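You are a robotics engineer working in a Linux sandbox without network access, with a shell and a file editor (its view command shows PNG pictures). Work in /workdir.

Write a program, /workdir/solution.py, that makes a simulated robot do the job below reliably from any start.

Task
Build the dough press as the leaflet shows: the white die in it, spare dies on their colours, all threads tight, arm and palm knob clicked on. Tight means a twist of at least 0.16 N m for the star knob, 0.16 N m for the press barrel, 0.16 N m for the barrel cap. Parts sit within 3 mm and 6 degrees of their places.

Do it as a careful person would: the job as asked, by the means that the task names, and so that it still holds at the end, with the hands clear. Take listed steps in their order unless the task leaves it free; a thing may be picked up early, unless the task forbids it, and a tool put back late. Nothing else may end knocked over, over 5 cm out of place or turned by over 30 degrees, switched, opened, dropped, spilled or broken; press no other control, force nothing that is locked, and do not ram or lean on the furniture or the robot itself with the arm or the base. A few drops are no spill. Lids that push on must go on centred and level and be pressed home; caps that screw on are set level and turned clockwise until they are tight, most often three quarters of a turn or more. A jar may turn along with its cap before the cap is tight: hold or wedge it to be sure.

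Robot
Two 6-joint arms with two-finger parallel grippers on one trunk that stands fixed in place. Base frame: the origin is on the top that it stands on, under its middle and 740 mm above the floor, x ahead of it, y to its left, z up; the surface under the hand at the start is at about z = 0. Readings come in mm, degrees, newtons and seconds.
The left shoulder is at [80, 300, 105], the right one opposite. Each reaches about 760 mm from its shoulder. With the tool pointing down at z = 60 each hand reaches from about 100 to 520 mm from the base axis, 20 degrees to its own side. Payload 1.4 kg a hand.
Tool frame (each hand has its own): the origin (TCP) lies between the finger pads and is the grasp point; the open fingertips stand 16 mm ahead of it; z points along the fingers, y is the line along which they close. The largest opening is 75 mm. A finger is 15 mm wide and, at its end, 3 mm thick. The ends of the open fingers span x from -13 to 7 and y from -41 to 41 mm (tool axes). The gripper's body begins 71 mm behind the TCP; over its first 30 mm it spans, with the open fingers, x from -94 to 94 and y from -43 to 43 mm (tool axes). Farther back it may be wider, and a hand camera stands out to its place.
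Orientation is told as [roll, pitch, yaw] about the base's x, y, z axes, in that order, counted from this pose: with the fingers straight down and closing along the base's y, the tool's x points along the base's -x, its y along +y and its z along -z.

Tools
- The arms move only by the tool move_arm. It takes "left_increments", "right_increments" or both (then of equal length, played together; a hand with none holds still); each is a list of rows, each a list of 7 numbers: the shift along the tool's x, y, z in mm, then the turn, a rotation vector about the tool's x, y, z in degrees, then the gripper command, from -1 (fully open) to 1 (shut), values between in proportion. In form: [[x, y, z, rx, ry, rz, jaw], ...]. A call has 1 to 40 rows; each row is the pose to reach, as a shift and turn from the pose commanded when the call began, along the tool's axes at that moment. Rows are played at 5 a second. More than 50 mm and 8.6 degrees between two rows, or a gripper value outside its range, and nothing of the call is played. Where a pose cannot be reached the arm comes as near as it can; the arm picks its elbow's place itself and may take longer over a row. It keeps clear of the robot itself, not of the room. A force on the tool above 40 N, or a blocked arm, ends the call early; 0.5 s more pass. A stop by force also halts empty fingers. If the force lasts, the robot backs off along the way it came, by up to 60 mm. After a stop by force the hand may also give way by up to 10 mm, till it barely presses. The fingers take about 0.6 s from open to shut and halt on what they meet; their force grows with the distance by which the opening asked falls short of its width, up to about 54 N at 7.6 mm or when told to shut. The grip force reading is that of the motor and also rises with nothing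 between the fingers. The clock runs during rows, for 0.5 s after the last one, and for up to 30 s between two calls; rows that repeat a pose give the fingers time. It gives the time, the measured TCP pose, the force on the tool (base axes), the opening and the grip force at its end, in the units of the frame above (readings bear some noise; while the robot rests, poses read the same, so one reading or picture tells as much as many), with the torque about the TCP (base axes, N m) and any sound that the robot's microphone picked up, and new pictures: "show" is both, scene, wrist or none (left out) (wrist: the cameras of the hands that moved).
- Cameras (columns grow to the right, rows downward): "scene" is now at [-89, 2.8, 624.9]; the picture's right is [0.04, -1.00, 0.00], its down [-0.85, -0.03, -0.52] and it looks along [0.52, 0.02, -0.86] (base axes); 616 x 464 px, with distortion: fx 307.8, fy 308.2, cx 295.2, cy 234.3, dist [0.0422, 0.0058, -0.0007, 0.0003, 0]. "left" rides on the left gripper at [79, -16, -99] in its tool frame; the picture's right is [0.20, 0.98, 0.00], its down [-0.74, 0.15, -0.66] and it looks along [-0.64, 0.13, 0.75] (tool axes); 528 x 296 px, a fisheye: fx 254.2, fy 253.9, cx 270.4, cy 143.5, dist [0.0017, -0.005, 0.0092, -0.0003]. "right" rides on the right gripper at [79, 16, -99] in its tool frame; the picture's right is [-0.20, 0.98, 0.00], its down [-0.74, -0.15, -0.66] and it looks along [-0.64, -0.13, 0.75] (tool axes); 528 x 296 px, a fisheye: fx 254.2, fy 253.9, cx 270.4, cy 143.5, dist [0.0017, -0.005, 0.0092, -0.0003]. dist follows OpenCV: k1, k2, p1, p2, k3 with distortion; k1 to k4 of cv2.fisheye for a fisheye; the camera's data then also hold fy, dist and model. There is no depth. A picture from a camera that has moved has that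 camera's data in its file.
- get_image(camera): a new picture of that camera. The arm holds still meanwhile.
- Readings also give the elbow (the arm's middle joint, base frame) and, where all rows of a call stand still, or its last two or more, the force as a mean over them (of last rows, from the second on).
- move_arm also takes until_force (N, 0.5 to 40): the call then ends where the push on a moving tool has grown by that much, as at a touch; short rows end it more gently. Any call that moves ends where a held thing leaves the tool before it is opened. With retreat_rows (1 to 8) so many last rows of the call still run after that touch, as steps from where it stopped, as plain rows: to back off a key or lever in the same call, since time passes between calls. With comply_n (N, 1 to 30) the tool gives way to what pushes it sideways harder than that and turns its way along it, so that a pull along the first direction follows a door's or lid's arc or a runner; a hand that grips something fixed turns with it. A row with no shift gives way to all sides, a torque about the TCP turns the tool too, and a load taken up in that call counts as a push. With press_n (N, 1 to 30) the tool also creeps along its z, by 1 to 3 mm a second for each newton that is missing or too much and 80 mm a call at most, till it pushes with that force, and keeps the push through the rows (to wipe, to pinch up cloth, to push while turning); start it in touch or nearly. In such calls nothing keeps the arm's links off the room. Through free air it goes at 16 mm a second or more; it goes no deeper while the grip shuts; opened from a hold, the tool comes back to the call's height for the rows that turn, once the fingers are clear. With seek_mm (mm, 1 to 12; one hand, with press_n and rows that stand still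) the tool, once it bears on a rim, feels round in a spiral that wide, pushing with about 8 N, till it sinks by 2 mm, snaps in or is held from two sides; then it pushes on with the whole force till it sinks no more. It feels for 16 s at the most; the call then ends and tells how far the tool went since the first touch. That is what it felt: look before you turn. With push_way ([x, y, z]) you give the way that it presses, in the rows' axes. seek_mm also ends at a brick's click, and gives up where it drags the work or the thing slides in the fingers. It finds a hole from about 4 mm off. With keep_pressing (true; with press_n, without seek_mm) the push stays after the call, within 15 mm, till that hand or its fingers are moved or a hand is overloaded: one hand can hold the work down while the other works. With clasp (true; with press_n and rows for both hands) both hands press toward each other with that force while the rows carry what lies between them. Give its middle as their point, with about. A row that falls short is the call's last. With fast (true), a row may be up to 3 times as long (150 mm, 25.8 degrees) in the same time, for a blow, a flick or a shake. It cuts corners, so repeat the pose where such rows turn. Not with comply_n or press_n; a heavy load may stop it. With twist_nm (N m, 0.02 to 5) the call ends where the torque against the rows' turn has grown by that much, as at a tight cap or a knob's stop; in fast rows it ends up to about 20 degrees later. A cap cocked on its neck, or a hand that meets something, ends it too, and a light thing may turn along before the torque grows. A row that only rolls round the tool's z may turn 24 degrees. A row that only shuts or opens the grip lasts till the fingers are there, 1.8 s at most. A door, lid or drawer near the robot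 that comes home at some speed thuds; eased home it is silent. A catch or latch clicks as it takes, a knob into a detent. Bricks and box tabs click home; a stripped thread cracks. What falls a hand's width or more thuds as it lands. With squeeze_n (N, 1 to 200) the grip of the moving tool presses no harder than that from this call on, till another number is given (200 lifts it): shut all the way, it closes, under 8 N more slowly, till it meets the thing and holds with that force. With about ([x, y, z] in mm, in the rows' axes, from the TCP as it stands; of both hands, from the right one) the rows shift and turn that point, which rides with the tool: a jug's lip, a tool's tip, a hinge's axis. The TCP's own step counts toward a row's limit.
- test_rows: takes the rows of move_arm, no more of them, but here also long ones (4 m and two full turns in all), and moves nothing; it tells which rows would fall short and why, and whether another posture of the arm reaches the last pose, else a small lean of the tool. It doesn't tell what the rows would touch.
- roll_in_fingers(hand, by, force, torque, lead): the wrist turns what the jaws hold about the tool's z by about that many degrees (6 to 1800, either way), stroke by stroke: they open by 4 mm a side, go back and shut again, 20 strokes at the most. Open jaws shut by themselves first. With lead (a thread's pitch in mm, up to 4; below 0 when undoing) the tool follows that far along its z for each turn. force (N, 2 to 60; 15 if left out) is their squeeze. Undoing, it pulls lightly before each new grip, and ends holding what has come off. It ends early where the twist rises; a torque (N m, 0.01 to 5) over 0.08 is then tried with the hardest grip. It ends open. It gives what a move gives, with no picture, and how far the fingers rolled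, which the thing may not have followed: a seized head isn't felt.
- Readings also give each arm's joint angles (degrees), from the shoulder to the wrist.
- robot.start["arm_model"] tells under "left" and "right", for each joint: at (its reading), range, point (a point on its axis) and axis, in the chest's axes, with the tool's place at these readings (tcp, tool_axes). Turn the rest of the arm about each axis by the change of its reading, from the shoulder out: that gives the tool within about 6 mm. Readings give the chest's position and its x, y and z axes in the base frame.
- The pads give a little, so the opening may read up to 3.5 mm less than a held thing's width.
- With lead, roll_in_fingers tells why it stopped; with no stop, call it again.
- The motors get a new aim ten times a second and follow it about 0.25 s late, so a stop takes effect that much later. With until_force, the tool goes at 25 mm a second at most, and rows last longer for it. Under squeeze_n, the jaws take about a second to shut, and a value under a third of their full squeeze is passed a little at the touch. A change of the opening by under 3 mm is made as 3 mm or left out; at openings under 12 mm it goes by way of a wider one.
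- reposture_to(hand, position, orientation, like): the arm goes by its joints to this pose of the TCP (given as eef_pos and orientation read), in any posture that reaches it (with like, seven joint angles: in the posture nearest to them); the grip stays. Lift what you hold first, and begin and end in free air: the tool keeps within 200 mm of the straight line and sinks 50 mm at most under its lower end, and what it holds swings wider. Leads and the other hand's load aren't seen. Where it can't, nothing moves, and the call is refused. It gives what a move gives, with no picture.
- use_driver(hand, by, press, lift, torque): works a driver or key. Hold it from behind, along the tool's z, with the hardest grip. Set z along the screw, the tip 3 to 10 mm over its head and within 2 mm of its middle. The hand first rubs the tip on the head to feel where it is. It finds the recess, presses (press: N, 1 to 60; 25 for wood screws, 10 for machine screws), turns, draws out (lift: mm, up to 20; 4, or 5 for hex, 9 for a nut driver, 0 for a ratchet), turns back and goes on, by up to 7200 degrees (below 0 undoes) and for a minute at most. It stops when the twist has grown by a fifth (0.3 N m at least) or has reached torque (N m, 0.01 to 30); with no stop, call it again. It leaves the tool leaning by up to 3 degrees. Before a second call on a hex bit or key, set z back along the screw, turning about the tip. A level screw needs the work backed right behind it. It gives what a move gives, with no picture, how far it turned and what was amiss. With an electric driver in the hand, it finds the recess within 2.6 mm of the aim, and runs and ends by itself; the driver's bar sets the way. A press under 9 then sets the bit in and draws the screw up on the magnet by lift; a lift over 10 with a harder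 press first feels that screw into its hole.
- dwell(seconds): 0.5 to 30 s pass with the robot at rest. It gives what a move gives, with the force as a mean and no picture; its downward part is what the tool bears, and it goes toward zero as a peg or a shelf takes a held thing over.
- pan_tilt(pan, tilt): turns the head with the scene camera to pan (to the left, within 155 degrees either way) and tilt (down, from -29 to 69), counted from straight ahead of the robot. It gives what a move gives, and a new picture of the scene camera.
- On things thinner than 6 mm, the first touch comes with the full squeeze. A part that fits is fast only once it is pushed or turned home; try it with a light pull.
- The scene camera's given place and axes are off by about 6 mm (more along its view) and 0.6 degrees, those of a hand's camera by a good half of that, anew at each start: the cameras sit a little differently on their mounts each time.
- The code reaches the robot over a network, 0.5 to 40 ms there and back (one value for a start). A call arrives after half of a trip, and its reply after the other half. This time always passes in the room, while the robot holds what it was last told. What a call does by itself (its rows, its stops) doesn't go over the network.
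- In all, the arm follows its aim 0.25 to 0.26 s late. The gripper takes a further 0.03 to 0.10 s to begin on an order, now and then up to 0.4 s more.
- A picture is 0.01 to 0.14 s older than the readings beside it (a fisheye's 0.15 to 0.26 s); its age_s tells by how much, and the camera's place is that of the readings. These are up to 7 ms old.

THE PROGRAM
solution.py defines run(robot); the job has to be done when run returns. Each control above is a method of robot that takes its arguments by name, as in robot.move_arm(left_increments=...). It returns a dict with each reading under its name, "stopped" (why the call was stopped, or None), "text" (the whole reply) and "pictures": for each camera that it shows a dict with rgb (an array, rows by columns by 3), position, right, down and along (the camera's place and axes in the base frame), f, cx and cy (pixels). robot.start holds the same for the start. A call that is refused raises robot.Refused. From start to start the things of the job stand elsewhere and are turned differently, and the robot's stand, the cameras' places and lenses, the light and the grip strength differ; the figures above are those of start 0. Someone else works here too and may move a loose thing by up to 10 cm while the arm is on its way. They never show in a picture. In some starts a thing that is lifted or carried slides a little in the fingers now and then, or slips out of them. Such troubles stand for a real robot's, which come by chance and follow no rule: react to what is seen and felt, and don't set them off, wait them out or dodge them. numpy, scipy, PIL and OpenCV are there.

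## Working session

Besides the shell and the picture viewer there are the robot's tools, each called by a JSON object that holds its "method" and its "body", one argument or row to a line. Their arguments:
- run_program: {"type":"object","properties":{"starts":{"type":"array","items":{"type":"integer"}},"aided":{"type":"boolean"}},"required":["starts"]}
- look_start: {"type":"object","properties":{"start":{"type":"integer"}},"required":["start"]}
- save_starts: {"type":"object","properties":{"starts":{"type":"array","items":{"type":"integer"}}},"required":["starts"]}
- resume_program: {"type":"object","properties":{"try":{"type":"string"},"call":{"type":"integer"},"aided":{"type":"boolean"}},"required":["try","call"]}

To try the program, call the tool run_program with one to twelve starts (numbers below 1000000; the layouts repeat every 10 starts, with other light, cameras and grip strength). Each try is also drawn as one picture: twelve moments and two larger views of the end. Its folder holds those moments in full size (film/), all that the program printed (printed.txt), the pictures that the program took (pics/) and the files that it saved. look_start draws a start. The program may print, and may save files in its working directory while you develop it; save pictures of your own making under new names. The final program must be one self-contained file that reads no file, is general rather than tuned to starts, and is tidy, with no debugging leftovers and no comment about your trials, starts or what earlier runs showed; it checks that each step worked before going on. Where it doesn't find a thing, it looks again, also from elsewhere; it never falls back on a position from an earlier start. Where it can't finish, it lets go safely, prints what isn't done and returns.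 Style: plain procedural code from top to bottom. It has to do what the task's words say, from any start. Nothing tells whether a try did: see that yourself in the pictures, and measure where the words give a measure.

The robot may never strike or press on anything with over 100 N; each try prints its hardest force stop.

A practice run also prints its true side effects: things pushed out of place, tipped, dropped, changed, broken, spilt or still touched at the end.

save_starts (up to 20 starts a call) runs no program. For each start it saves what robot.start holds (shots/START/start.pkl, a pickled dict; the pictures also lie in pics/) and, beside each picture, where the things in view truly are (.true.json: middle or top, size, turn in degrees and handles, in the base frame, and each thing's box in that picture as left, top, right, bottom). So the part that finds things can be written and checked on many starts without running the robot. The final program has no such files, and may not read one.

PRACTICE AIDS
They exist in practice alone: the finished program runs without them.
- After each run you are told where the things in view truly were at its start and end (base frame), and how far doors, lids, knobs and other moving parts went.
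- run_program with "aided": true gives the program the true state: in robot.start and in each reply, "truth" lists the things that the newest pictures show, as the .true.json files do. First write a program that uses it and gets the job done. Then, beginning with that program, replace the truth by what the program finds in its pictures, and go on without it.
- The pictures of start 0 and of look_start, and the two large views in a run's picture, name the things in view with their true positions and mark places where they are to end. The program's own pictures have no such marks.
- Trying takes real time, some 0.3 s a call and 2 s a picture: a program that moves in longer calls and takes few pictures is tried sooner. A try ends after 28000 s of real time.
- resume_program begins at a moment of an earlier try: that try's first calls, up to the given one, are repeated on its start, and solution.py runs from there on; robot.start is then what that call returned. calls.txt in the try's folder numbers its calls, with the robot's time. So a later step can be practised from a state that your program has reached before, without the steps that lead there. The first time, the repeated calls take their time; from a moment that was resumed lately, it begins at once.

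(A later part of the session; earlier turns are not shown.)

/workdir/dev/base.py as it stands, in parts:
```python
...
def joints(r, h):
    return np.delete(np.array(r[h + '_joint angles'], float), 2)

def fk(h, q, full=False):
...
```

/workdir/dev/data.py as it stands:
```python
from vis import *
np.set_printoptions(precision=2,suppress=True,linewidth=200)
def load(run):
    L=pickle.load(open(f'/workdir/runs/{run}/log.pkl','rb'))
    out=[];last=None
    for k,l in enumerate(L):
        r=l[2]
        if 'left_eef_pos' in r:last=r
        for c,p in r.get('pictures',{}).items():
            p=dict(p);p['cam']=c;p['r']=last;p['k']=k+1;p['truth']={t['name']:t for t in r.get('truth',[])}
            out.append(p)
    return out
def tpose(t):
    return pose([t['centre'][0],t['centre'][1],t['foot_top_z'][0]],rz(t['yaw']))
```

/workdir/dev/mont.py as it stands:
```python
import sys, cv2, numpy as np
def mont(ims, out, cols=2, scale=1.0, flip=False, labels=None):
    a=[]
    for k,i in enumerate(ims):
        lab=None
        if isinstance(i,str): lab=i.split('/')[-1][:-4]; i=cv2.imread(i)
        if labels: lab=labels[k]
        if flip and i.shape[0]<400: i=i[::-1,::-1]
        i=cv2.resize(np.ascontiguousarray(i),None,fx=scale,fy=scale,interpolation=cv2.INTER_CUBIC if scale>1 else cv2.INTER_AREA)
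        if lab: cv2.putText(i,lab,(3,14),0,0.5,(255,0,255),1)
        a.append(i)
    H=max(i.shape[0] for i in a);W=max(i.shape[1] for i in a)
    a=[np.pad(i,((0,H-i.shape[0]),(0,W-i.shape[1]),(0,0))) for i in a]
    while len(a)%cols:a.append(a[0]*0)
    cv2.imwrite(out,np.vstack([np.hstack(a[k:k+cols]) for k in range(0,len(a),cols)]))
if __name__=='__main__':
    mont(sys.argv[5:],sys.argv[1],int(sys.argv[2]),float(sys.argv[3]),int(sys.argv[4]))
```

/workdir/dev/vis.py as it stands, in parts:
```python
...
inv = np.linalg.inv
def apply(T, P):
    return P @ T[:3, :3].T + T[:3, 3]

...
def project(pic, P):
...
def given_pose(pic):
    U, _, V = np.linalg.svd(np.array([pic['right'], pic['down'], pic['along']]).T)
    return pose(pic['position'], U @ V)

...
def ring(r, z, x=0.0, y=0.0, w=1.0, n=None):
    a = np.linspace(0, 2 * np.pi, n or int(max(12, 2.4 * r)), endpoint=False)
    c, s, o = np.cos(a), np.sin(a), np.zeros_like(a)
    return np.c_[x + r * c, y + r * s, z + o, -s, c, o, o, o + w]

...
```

View /workdir/pics/a.png

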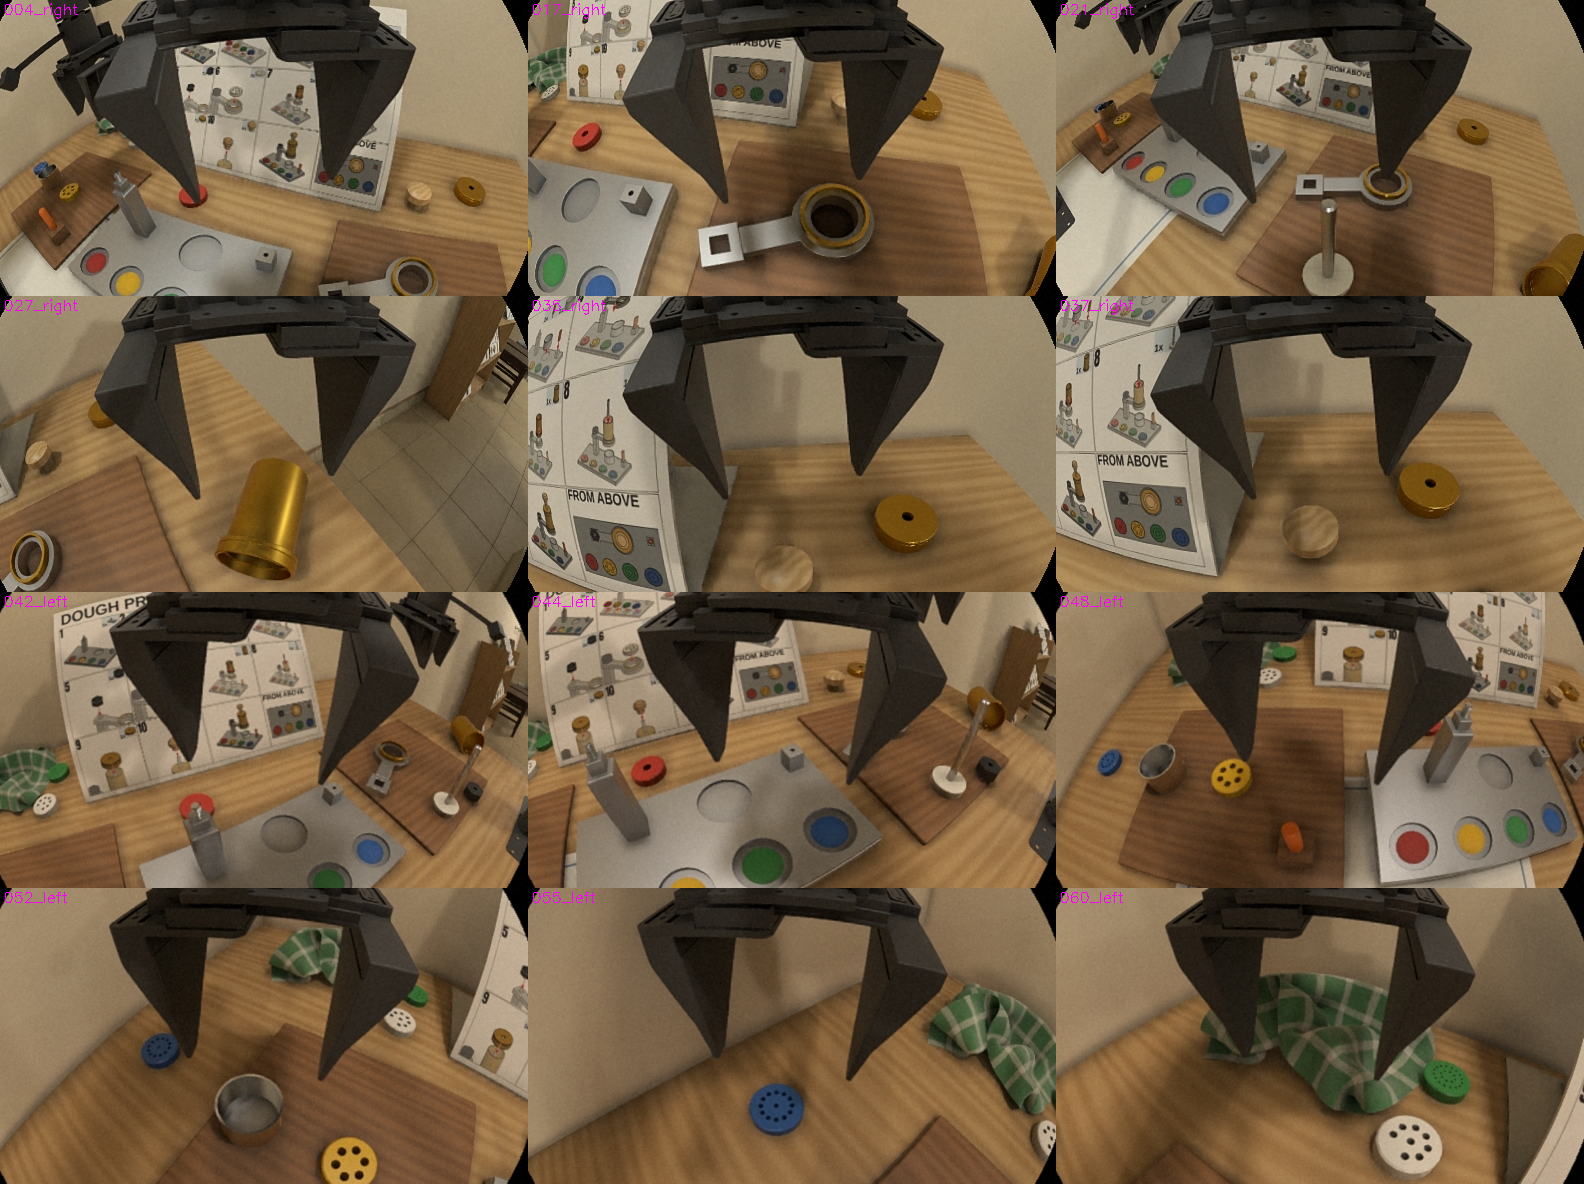

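```bash
cd /workdir; sed -i 's/^    a=\[\]$/    import os\n    if os.path.exists(out): os.remove(out)\n    a=[]/' dev/mont.py; ls runs/007_start25 runs/007_start25/pics | tr '\n' ' '; cd dev; cat > t2.py <<'E'
from data import *
import glob
for run in sorted(glob.glob('../runs/00[678]_*')):
    L=pickle.load(open(f'{run}/log.pkl','rb'))
    st=[(k+1,l[2]['stopped']) for k,l in enumerate(L) if l[2].get('stopped')]
    print(run,st[:2],[ (l[2]['left_joint angles'],l[2]['right_joint angles']) for l in (L[2],)], L[3][2]['pictures']['scene']['f'])
    if '21' in run: print(L[2][2]['text'][:200],L[2][2]['text'][-300:],L[5][2]['text'])
E
python3 t2.py
```

```text
runs/007_start25: calls.txt film film.png log.pkl pics printed.txt solution.py  runs/007_start25/pics: 000_left.json 000_left.png 000_right.json 000_right.png 000_scene.json 000_scene.png 005_scene.json 005_scene.png 006_scene.json 006_scene.png 008_left.json 008_left.png 009_right.json 009_right.png 012_left.json 012_left.png 013_right.json 013_right.png 015_left.json 015_left.png 016_right.json 016_right.png 018_left.json 018_left.png 019_right.json 019_right.png 022_right.json 022_right.png ../runs/006_start20 [] [([0.5, -44.8, 0.0, 75.0, 61.5, 91.1, 0.5], [2.1, -44.9, 0.0, 75.3, 61.2, 91.6, 0.6])] 265.0
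../runs/007_start21 [] [([0.0, -45.3, 0.0, 75.8, 60.9, 90.9, 0.5], [0.9, -44.9, 0.0, 76.0, 61.0, 90.7, 0.5])] 254.1
time: 4.4
left_eef_pos: [204.4, 302.2, 482.3]
left_orientation: [-17.6, -88.5, 18.5]
left_wrist_force: [-0.3, 0.8, -1.3]
left_wrist_torque: [-0.05, 0.08, 0.04]
left_opening: 75.0
left_grip_force: 0.1
 
right_elbow: [-106.1, -302.1, 291.9]
left joints allow a turn about the tool's z of: [110.0, -110.0]
right joints allow a turn about the tool's z of: [110.0, -110.0]
chest position: [-0.0, 0.1, 105.0]
chest axes: [[1.0, 0.0, 0.0001], [0.0, 1.0, 0.0], [-0.0001, 0.0, 1.0]]
head pan, tilt: [2.9, 63.8] time: 8.1
left_eef_pos: [225.4, 307.6, 467.3]
left_orientation: [-4.7, -84.6, 7.4]
left_wrist_force: [0.2, 0.8, 2.0]
left_wrist_torque: [-0.08, -0.1, 0.0]
left_opening: 75.0
left_grip_force: 0.1
left_joint angles: [-3.2, -43.0, 0.0, 77.8, 60.6, 89.5, 0.4]
left_elbow: [-100.0, 291.0, 298.1]
right_eef_pos: [213.1, -299.9, 476.0]
right_orientation: [6.5, -87.0, -6.2]
right_wrist_force: [-1.2, 0.1, 1.6]
right_wrist_torque: [0.03, 0.02, 0.07]
right_opening: 75.0
right_grip_force: 0.0
right_joint angles: [6.2, -44.5, 0.0, 76.9, 60.6, 95.9, 0.6]
right_elbow: [-104.0, -318.0, 292.9]
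right hand out of reach, approached as far as the arm can: row 1 (row 1: the arm can't take that pose from this posture; short by 17.0 mm and 3.0 degrees)
left joints allow a turn about the tool's z of: [0.0, 0.0]
right joints allow a turn about the tool's z of: [0.0, 0.0]
chest position: [-0.0, 0.1, 105.0]
chest axes: [[1.0, 0.0, 0.0], [0.0, 1.0, 0.0], [0.0, 0.0, 1.0]]
head pan, tilt: [-24.9, 62.0]
../runs/007_start22 [] [([-4.5, -44.9, 0.0, 76.3, 60.7, 86.2, 0.2], [-0.9, -45.0, 0.0, 75.9, 61.2, 88.4, -0.3])] 260.6
../runs/007_start23 [] [([0.7, -44.5, 0.0, 74.9, 61.5, 91.8, 0.7], [1.7, -45.0, 0.0, 75.7, 61.0, 90.9, 0.0])] 244.8
../runs/007_start24 [] [([2.2, -44.9, 0.0, 75.5, 62.0, 90.9, 0.0], [-1.5, -44.8, 0.0, 75.7, 61.4, 88.0, 0.3])] 234.0
../runs/007_start25 [] [([-12.4, -42.0, 0.0, 75.9, 62.5, 78.3, -0.8], [31.1, -41.7, 0.0, 76.1, 62.2, 120.4, 2.4])] 258.3
../runs/008_start26 [(18, "stopped in row 8 (right hand): the arm was blocked (forearm on the robot's body); the commanded pose is now the measured one")] [([1.6, -45.4, 0.0, 76.3, 60.8, 91.0, -0.1], [0.3, -45.0, 0.0, 75.5, 61.1, 90.4, 0.5])] 248.9
../runs/008_start27 [(18, 'stopped in row 3 (right hand): the arm was blocked; the commanded pose is now the measured one')] [([2.0, -44.4, 0.0, 75.4, 61.4, 91.0, 0.6], [-1.0, -44.7, 0.0, 75.2, 61.1, 89.8, 0.7])] 259.0
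../runs/008_start28 [] [([0.6, -45.1, 0.0, 75.9, 61.0, 89.1, -0.4], [-0.7, -45.1, 0.0, 75.0, 61.5, 90.0, 0.6])] 279.3
../runs/008_start29 [] [([-1.5, -44.7, 0.0, 75.1, 61.4, 88.2, -0.1], [-0.6, -44.7, 0.0, 75.1, 61.6, 89.8, -0.4])] 283.1
```

```bash
cd /workdir; python3 dev/mont.py pics/a.png 3 1 1 runs/007_start2{1,2}/pics/004_scene.png runs/008_start28/pics/004_scene.png runs/007_start2{1,2}/pics/005_scene.png runs/008_start28/pics/005_scene.png; cd dev; cat > t2.py <<'E'
from data import *
for run in ('008_start26','008_start27','008_start28'):
    L=pickle.load(open(f'../runs/{run}/log.pkl','rb'))
    r=L[17][2];print(r['right_eef_pos'],r['right_joint angles'],r['right_wrist_force'],[l for l in r['text'].split('\n') if ':' not in l or 'reach' in l],fk('right',joints(r,'right'),True)[1])
E
python3 t2.py
```

```text
[32.9, -127.4, 170.2] [101.5, -9.1, 0.0, 103.1, 88.0, 93.2, 1.7] [2.2, 1.5, 0.9] ['the right forearm leant on something, up to 22 N'] [[  60.   -300.    105.  ]
 [  56.01 -280.4   105.  ]
 [  64.34 -321.32  365.68]
 [  14.78  -77.72  408.44]
 [  15.29  -80.25  334.49]
 [  15.29  -80.25  334.49]]
[104.4, -143.6, 173.0] [74.5, -10.5, 0.0, 103.7, 90.0, 90.2, -0.4] [-2.3, -1.8, 1.7] ['the right forearm leant on something, up to 25 N'] [[  60.   -300.    105.  ]
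 [  65.34 -280.73  105.  ]
 [  52.49 -327.09  364.58]
 [ 118.75  -88.14  410.81]
 [ 117.65  -92.12  336.92]
 [ 117.65  -92.12  336.92]]
[10.3, -114.2, 168.1] [104.8, -8.2, 0.0, 102.1, 84.8, 89.7, -0.3] [1.8, 0.0, 1.0] [] [[  60.   -300.    105.  ]
 [  54.89 -280.66  105.  ]
 [  64.51 -317.07  366.3 ]
 [   1.03  -76.8   409.5 ]
 [   0.6   -75.18  335.52]
 [   0.6   -75.18  335.52]]
```

View /workdir/pics/a.png

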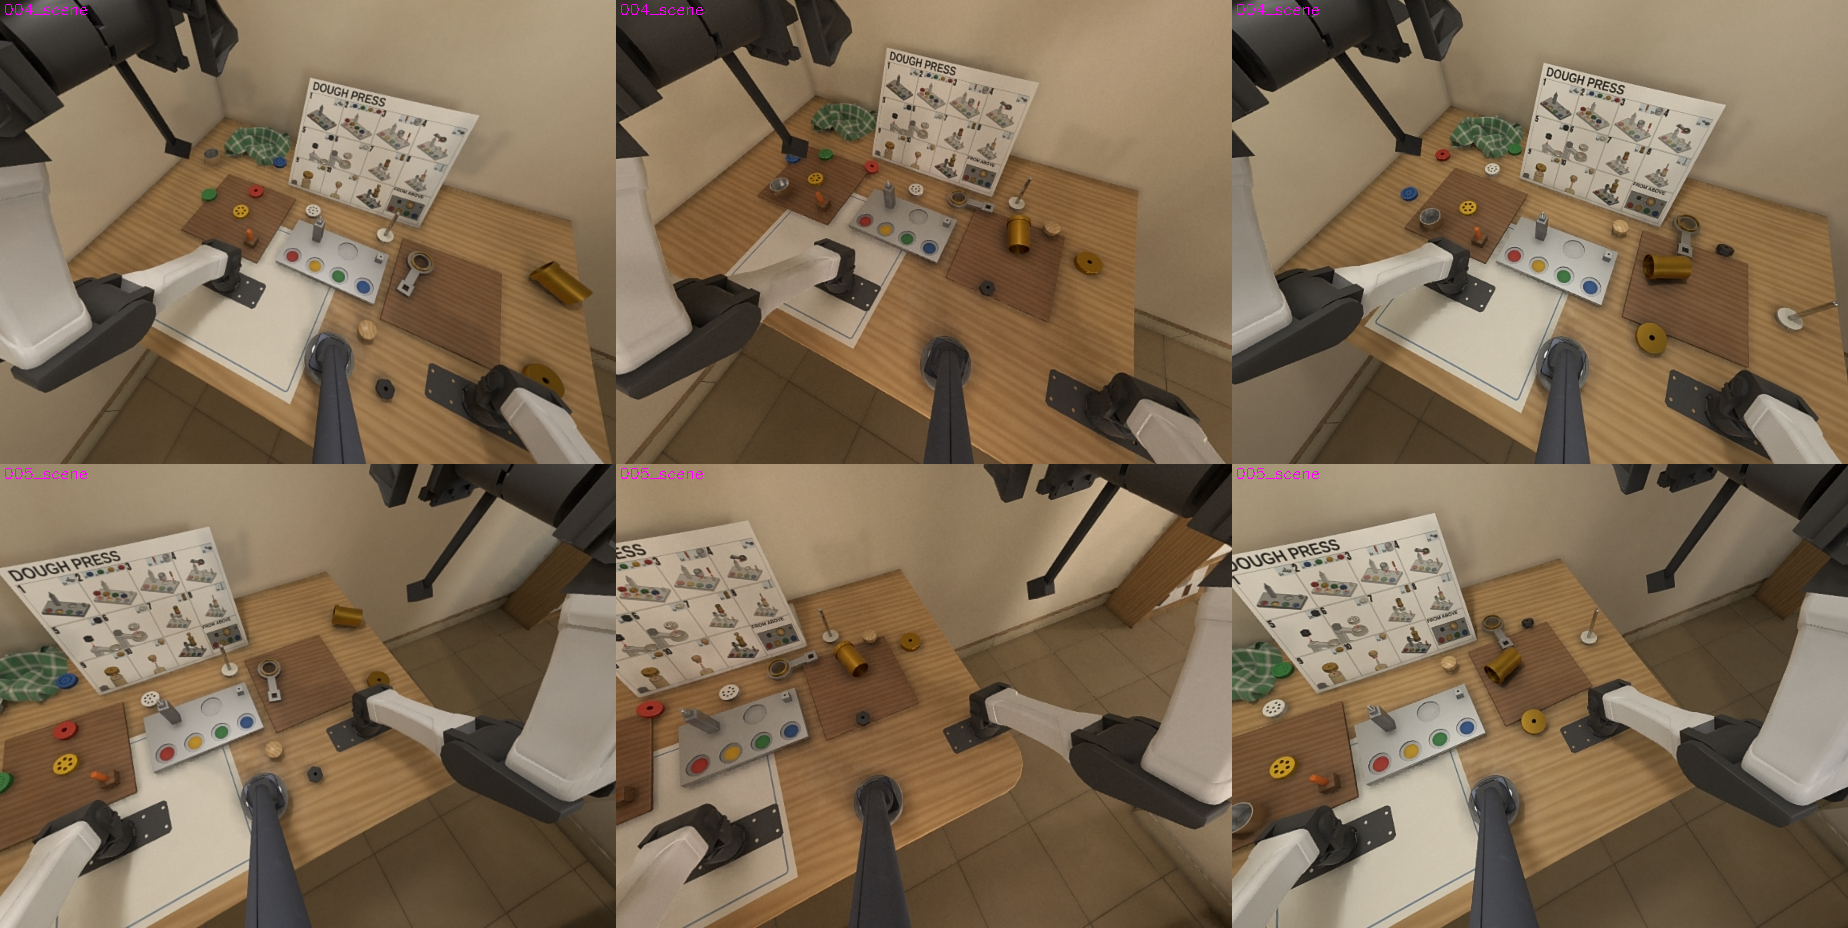

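View /workdir/runs/008_start26/film.png

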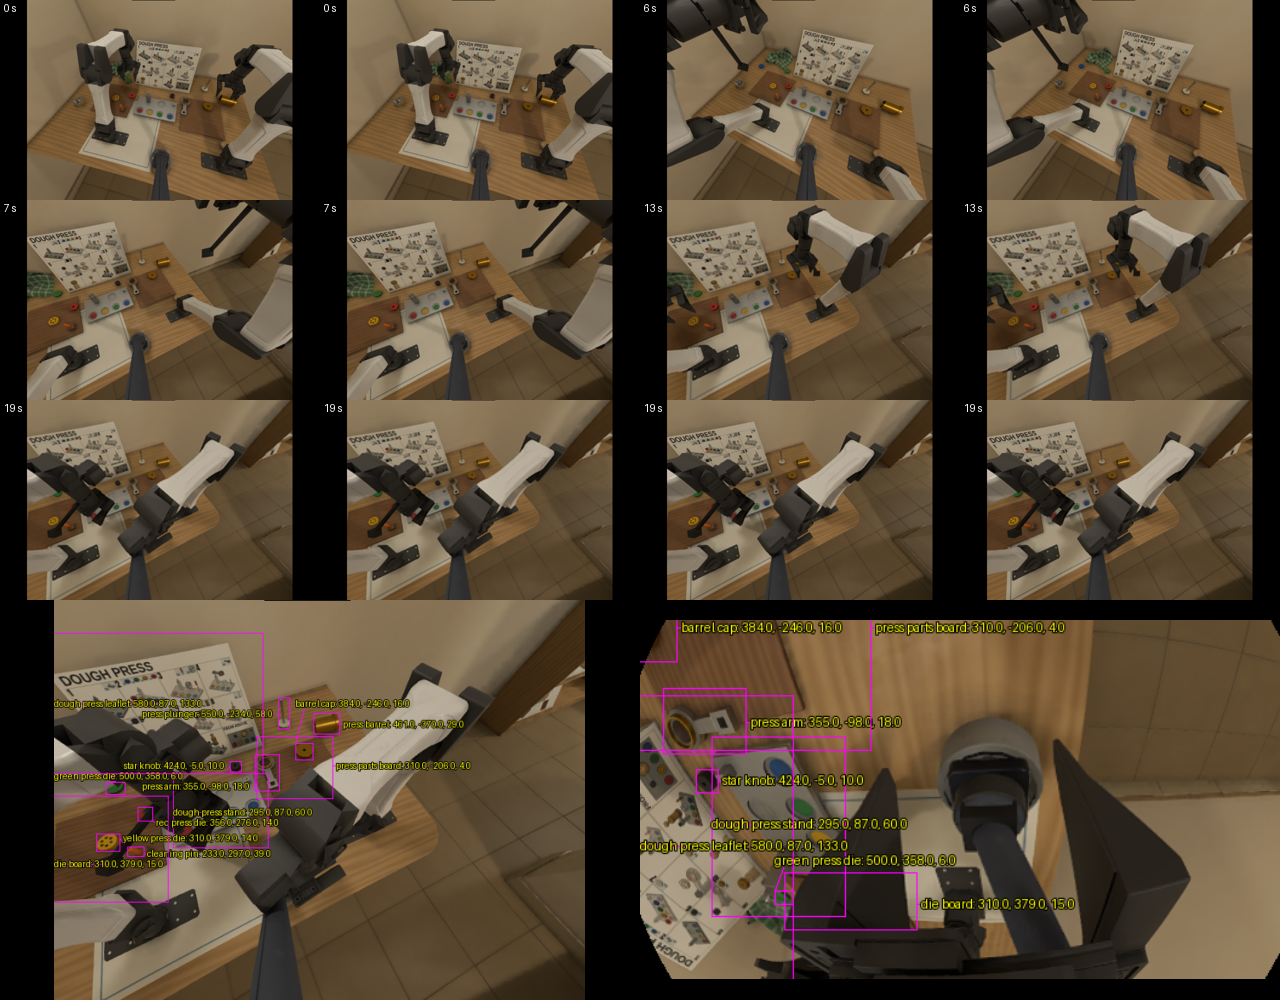

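```bash
cd /workdir/dev; cat > t2.py <<'E'
from data import *
import glob
for s in range(0,20,2):
    r=pickle.load(open(f'../shots/{s}/start.pkl','rb'));print(s,r['pictures']['scene']['position'],r['head pan, tilt'],end=' | ')
print()
for run in sorted(glob.glob('../runs/00[678]_*')):
    L=pickle.load(open(f'{run}/log.pkl','rb'))
    print(run[-2:],L[3][2]['pictures']['scene']['position'],L[4][2]['pictures']['scene']['position'])
L=pickle.load(open('../runs/008_start27/log.pkl','rb'))
for k in (14,17):print(L[k][2]['text'])
print(r['arm_model']['left'].keys() if isinstance(r['arm_model']['left'],dict) else r['arm_model']['left'], [k for k in r])
E
python3 t2.py; cd ..; python3 dev/mont.py pics/a.png 2 1 1 runs/008_start2{7,8}/pics/017_right.png runs/008_start2{7,8}/pics/019_right.png runs/008_start2{7,8}/pics/016_left.png
```

```text
0 [-89.    2.8 624.9] [2.3, 58.8] | 2 [-89.4  19.6 627.3] [15.5, 56.9] | 4 [-88.4   5.  625.7] [3.9, 58.2] | 6 [-83.7  17.9 633.4] [13.2, 52.3] | 8 [-82.1   5.2 633. ] [3.8, 52.7] | 10 [-87.6   1.7 626.3] [1.4, 57.7] | 12 [-87.5  27.9 632.5] [21.1, 53.0] | 14 [-88.    4.2 626.1] [3.4, 57.9] | 16 [-85.   17.3 631.6] [13.0, 53.7] | 18 [-87.6   7.1 626.8] [5.6, 57.3] | 
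20 [-94.7  30.3 626. ] [-99.2 -28.3 621.1]
21 [-94.8  30.4 625.9] [-99.2 -28.2 621.1]
22 [-94.8  30.4 625.9] [-99.3 -28.4 621. ]
23 [-94.9  30.5 625.9] [-99.2 -28.5 621.2]
24 [-94.7  30.4 625.9] [-99.2 -28.3 621. ]
25 [-94.9  30.4 625.9] [-99.3 -28.3 621.1]
26 [-94.7  30.3 626. ] [-99.3 -28.4 621.1]
27 [-94.8  30.4 625.9] [-99.2 -28.4 621.1]
28 [-94.8  30.6 626. ] [-99.2 -28.3 621.1]
29 [-94.8  30.5 625.9] [-99.2 -28.3 621. ]
time: 17.0
left_eef_pos: [147.1, 153.9, 170.2]
left_orientation: [-0.6, 2.3, -59.1]
left_wrist_force: [0.8, 10.5, -2.6]
left_mean force: [-0.66, 9.84, -3.35]
left_wrist_torque: [0.3, 0.27, -0.08]
left_opening: 75.1
left_grip_force: 0.1
left_joint angles: [58.7, -9.7, 0.0, 103.6, 88.4, 89.5, -0.4]
left_elbow: [46.8, 321.0, 364.9]
right_eef_pos: [118.0, -143.9, 169.9]
right_orientation: [0.4, 3.0, 69.3]
right_wrist_force: [0.9, -12.0, -3.8]
right_mean force: [-0.11, -10.52, -3.87]
right_wrist_torque: [-0.35, 0.22, 0.07]
right_opening: 75.1
right_grip_force: 0.1
right_joint angles: [69.2, -9.9, 0.0, 104.0, 88.9, 89.6, -0.1]
right_elbow: [50.9, -324.1, 365.0]
left joints allow a turn about the tool's z of: [0.0, -110.0]
right joints allow a turn about the tool's z of: [110.0, -110.0]
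the left forearm leant on something, up to 14 N
chest position: [-0.0, 0.0, 105.0]
chest axes: [[1.0, 0.0, 0.0], [0.0, 1.0, 0.0], [0.0, 0.0, 1.0]]
head pan, tilt: [-25.0, 62.0]
time: 18.0
left_eef_pos: [136.8, 161.1, 175.3]
left_orientation: [0.6, 3.3, -60.1]
left_wrist_force: [-2.5, 2.5, 0.8]
left_wrist_torque: [0.34, 0.1, 0.04]
left_opening: 75.1
left_grip_force: 0.1
left_joint angles: [61.3, -11.1, 0.0, 103.7, 90.7, 90.5, 1.2]
left_elbow: [44.9, 326.9, 364.1]
right_eef_pos: [104.4, -143.6, 173.0]
right_orientation: [-0.2, 3.2, 74.9]
right_wrist_force: [-2.3, -1.8, 1.7]
right_wrist_torque: [-0.25, 0.04, 0.12]
right_opening: 75.1
right_grip_force: 0.0
right_joint angles: [74.5, -10.5, 0.0, 103.7, 90.0, 90.2, -0.4]
right_elbow: [51.9, -327.0, 365.1]
left joints allow a turn about the tool's z of: [0.0, 0.0]
right joints allow a turn about the tool's z of: [0.0, 0.0]
the right forearm leant on something, up to 25 N
chest position: [-0.1, 0.0, 105.0]
chest axes: [[1.0, 0.0, 0.0], [0.0, 1.0, 0.0], [0.0, 0.0, 1.0]]
head pan, tilt: [-25.0, 62.0]
stops so far: 1
stopped in row 3 (right hand): the arm was blocked; the commanded pose is now the measured one
dict_keys(['at', 'range', 'point', 'axis', 'slides', 'tcp', 'tool_axes']) ['stopped', 'text', 'time', 'left_eef_pos', 'left_orientation', 'left_wrist_force', 'left_wrist_torque', 'left_opening', 'left_grip_force', 'left_joint angles', 'left_elbow', 'right_eef_pos', 'right_orientation', 'right_wrist_force', 'right_wrist_torque', 'right_opening', 'right_grip_force', 'right_joint angles', 'right_elbow', 'chest position', 'chest axes', 'head pan, tilt', 'pictures', 'arm_model'][ WARN:0@0.006] global loadsave.cpp:275 findDecoder imread_('runs/008_start27/pics/017_right.png'): can't open/read file: check file path/integrity
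Traceback (most recent call last):
  File "/workdir/dev/mont.py", line 19, in <module>
    mont(sys.argv[5:],sys.argv[1],int(sys.argv[2]),float(sys.argv[3]),int(sys.argv[4]))
    ~~~~^^^^^^^^^^^^^^^^^^^^^^^^^^^^^^^^^^^^^^^^^^^^^^^^^^^^^^^^^^^^^^^^^^^^^^^^^^^^^^^
  File "/workdir/dev/mont.py", line 10, in mont
    if flip and i.shape[0]<400: i=i[::-1,::-1]
                ^^^^^^^
AttributeError: 'NoneType' object has no attribute 'shape'
```

View /workdir/pics/a.png

```text
The path /workdir/pics/a.png does not exist. Please provide a valid path.
```

```bash
cd /workdir/dev; cat > t2.py <<'E'
from data import *
from mont import mont
ims=[]
for run in ('008_start28','007_start22'):
  P=load(run)
  for p in (P[0],P[1],P[-1],P[-2],P[-3],P[-5]):
    im=np.ascontiguousarray(p['rgb'][...,::-1]);C=inv(given_pose(p))
    def dot(X,c):
        Q=apply(C,np.array(X,float))
        for u in project(p,Q[Q[:,2]>10]): cv2.circle(im,tuple(int(v) for v in np.clip(u,-999,999)),1,c,-1)
    dot([(0,0,z) for z in range(0,600,25)],(0,0,255));dot(ring(45,0)[::4,:3],(0,255,0));dot([(-z*160/600,0,z) for z in range(0,600,25)],(0,255,255))
    for s in (1,-1): dot([(60+x,300*s+y,0) for x in (-36,36) for y in (-100,0,100)],(255,0,255))
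    ims.append(im)
mont(ims[:6]+ims[6:9],'../pics/a.png',3,.9,1)
E
python3 t2.py
```

```text
(no output)
```

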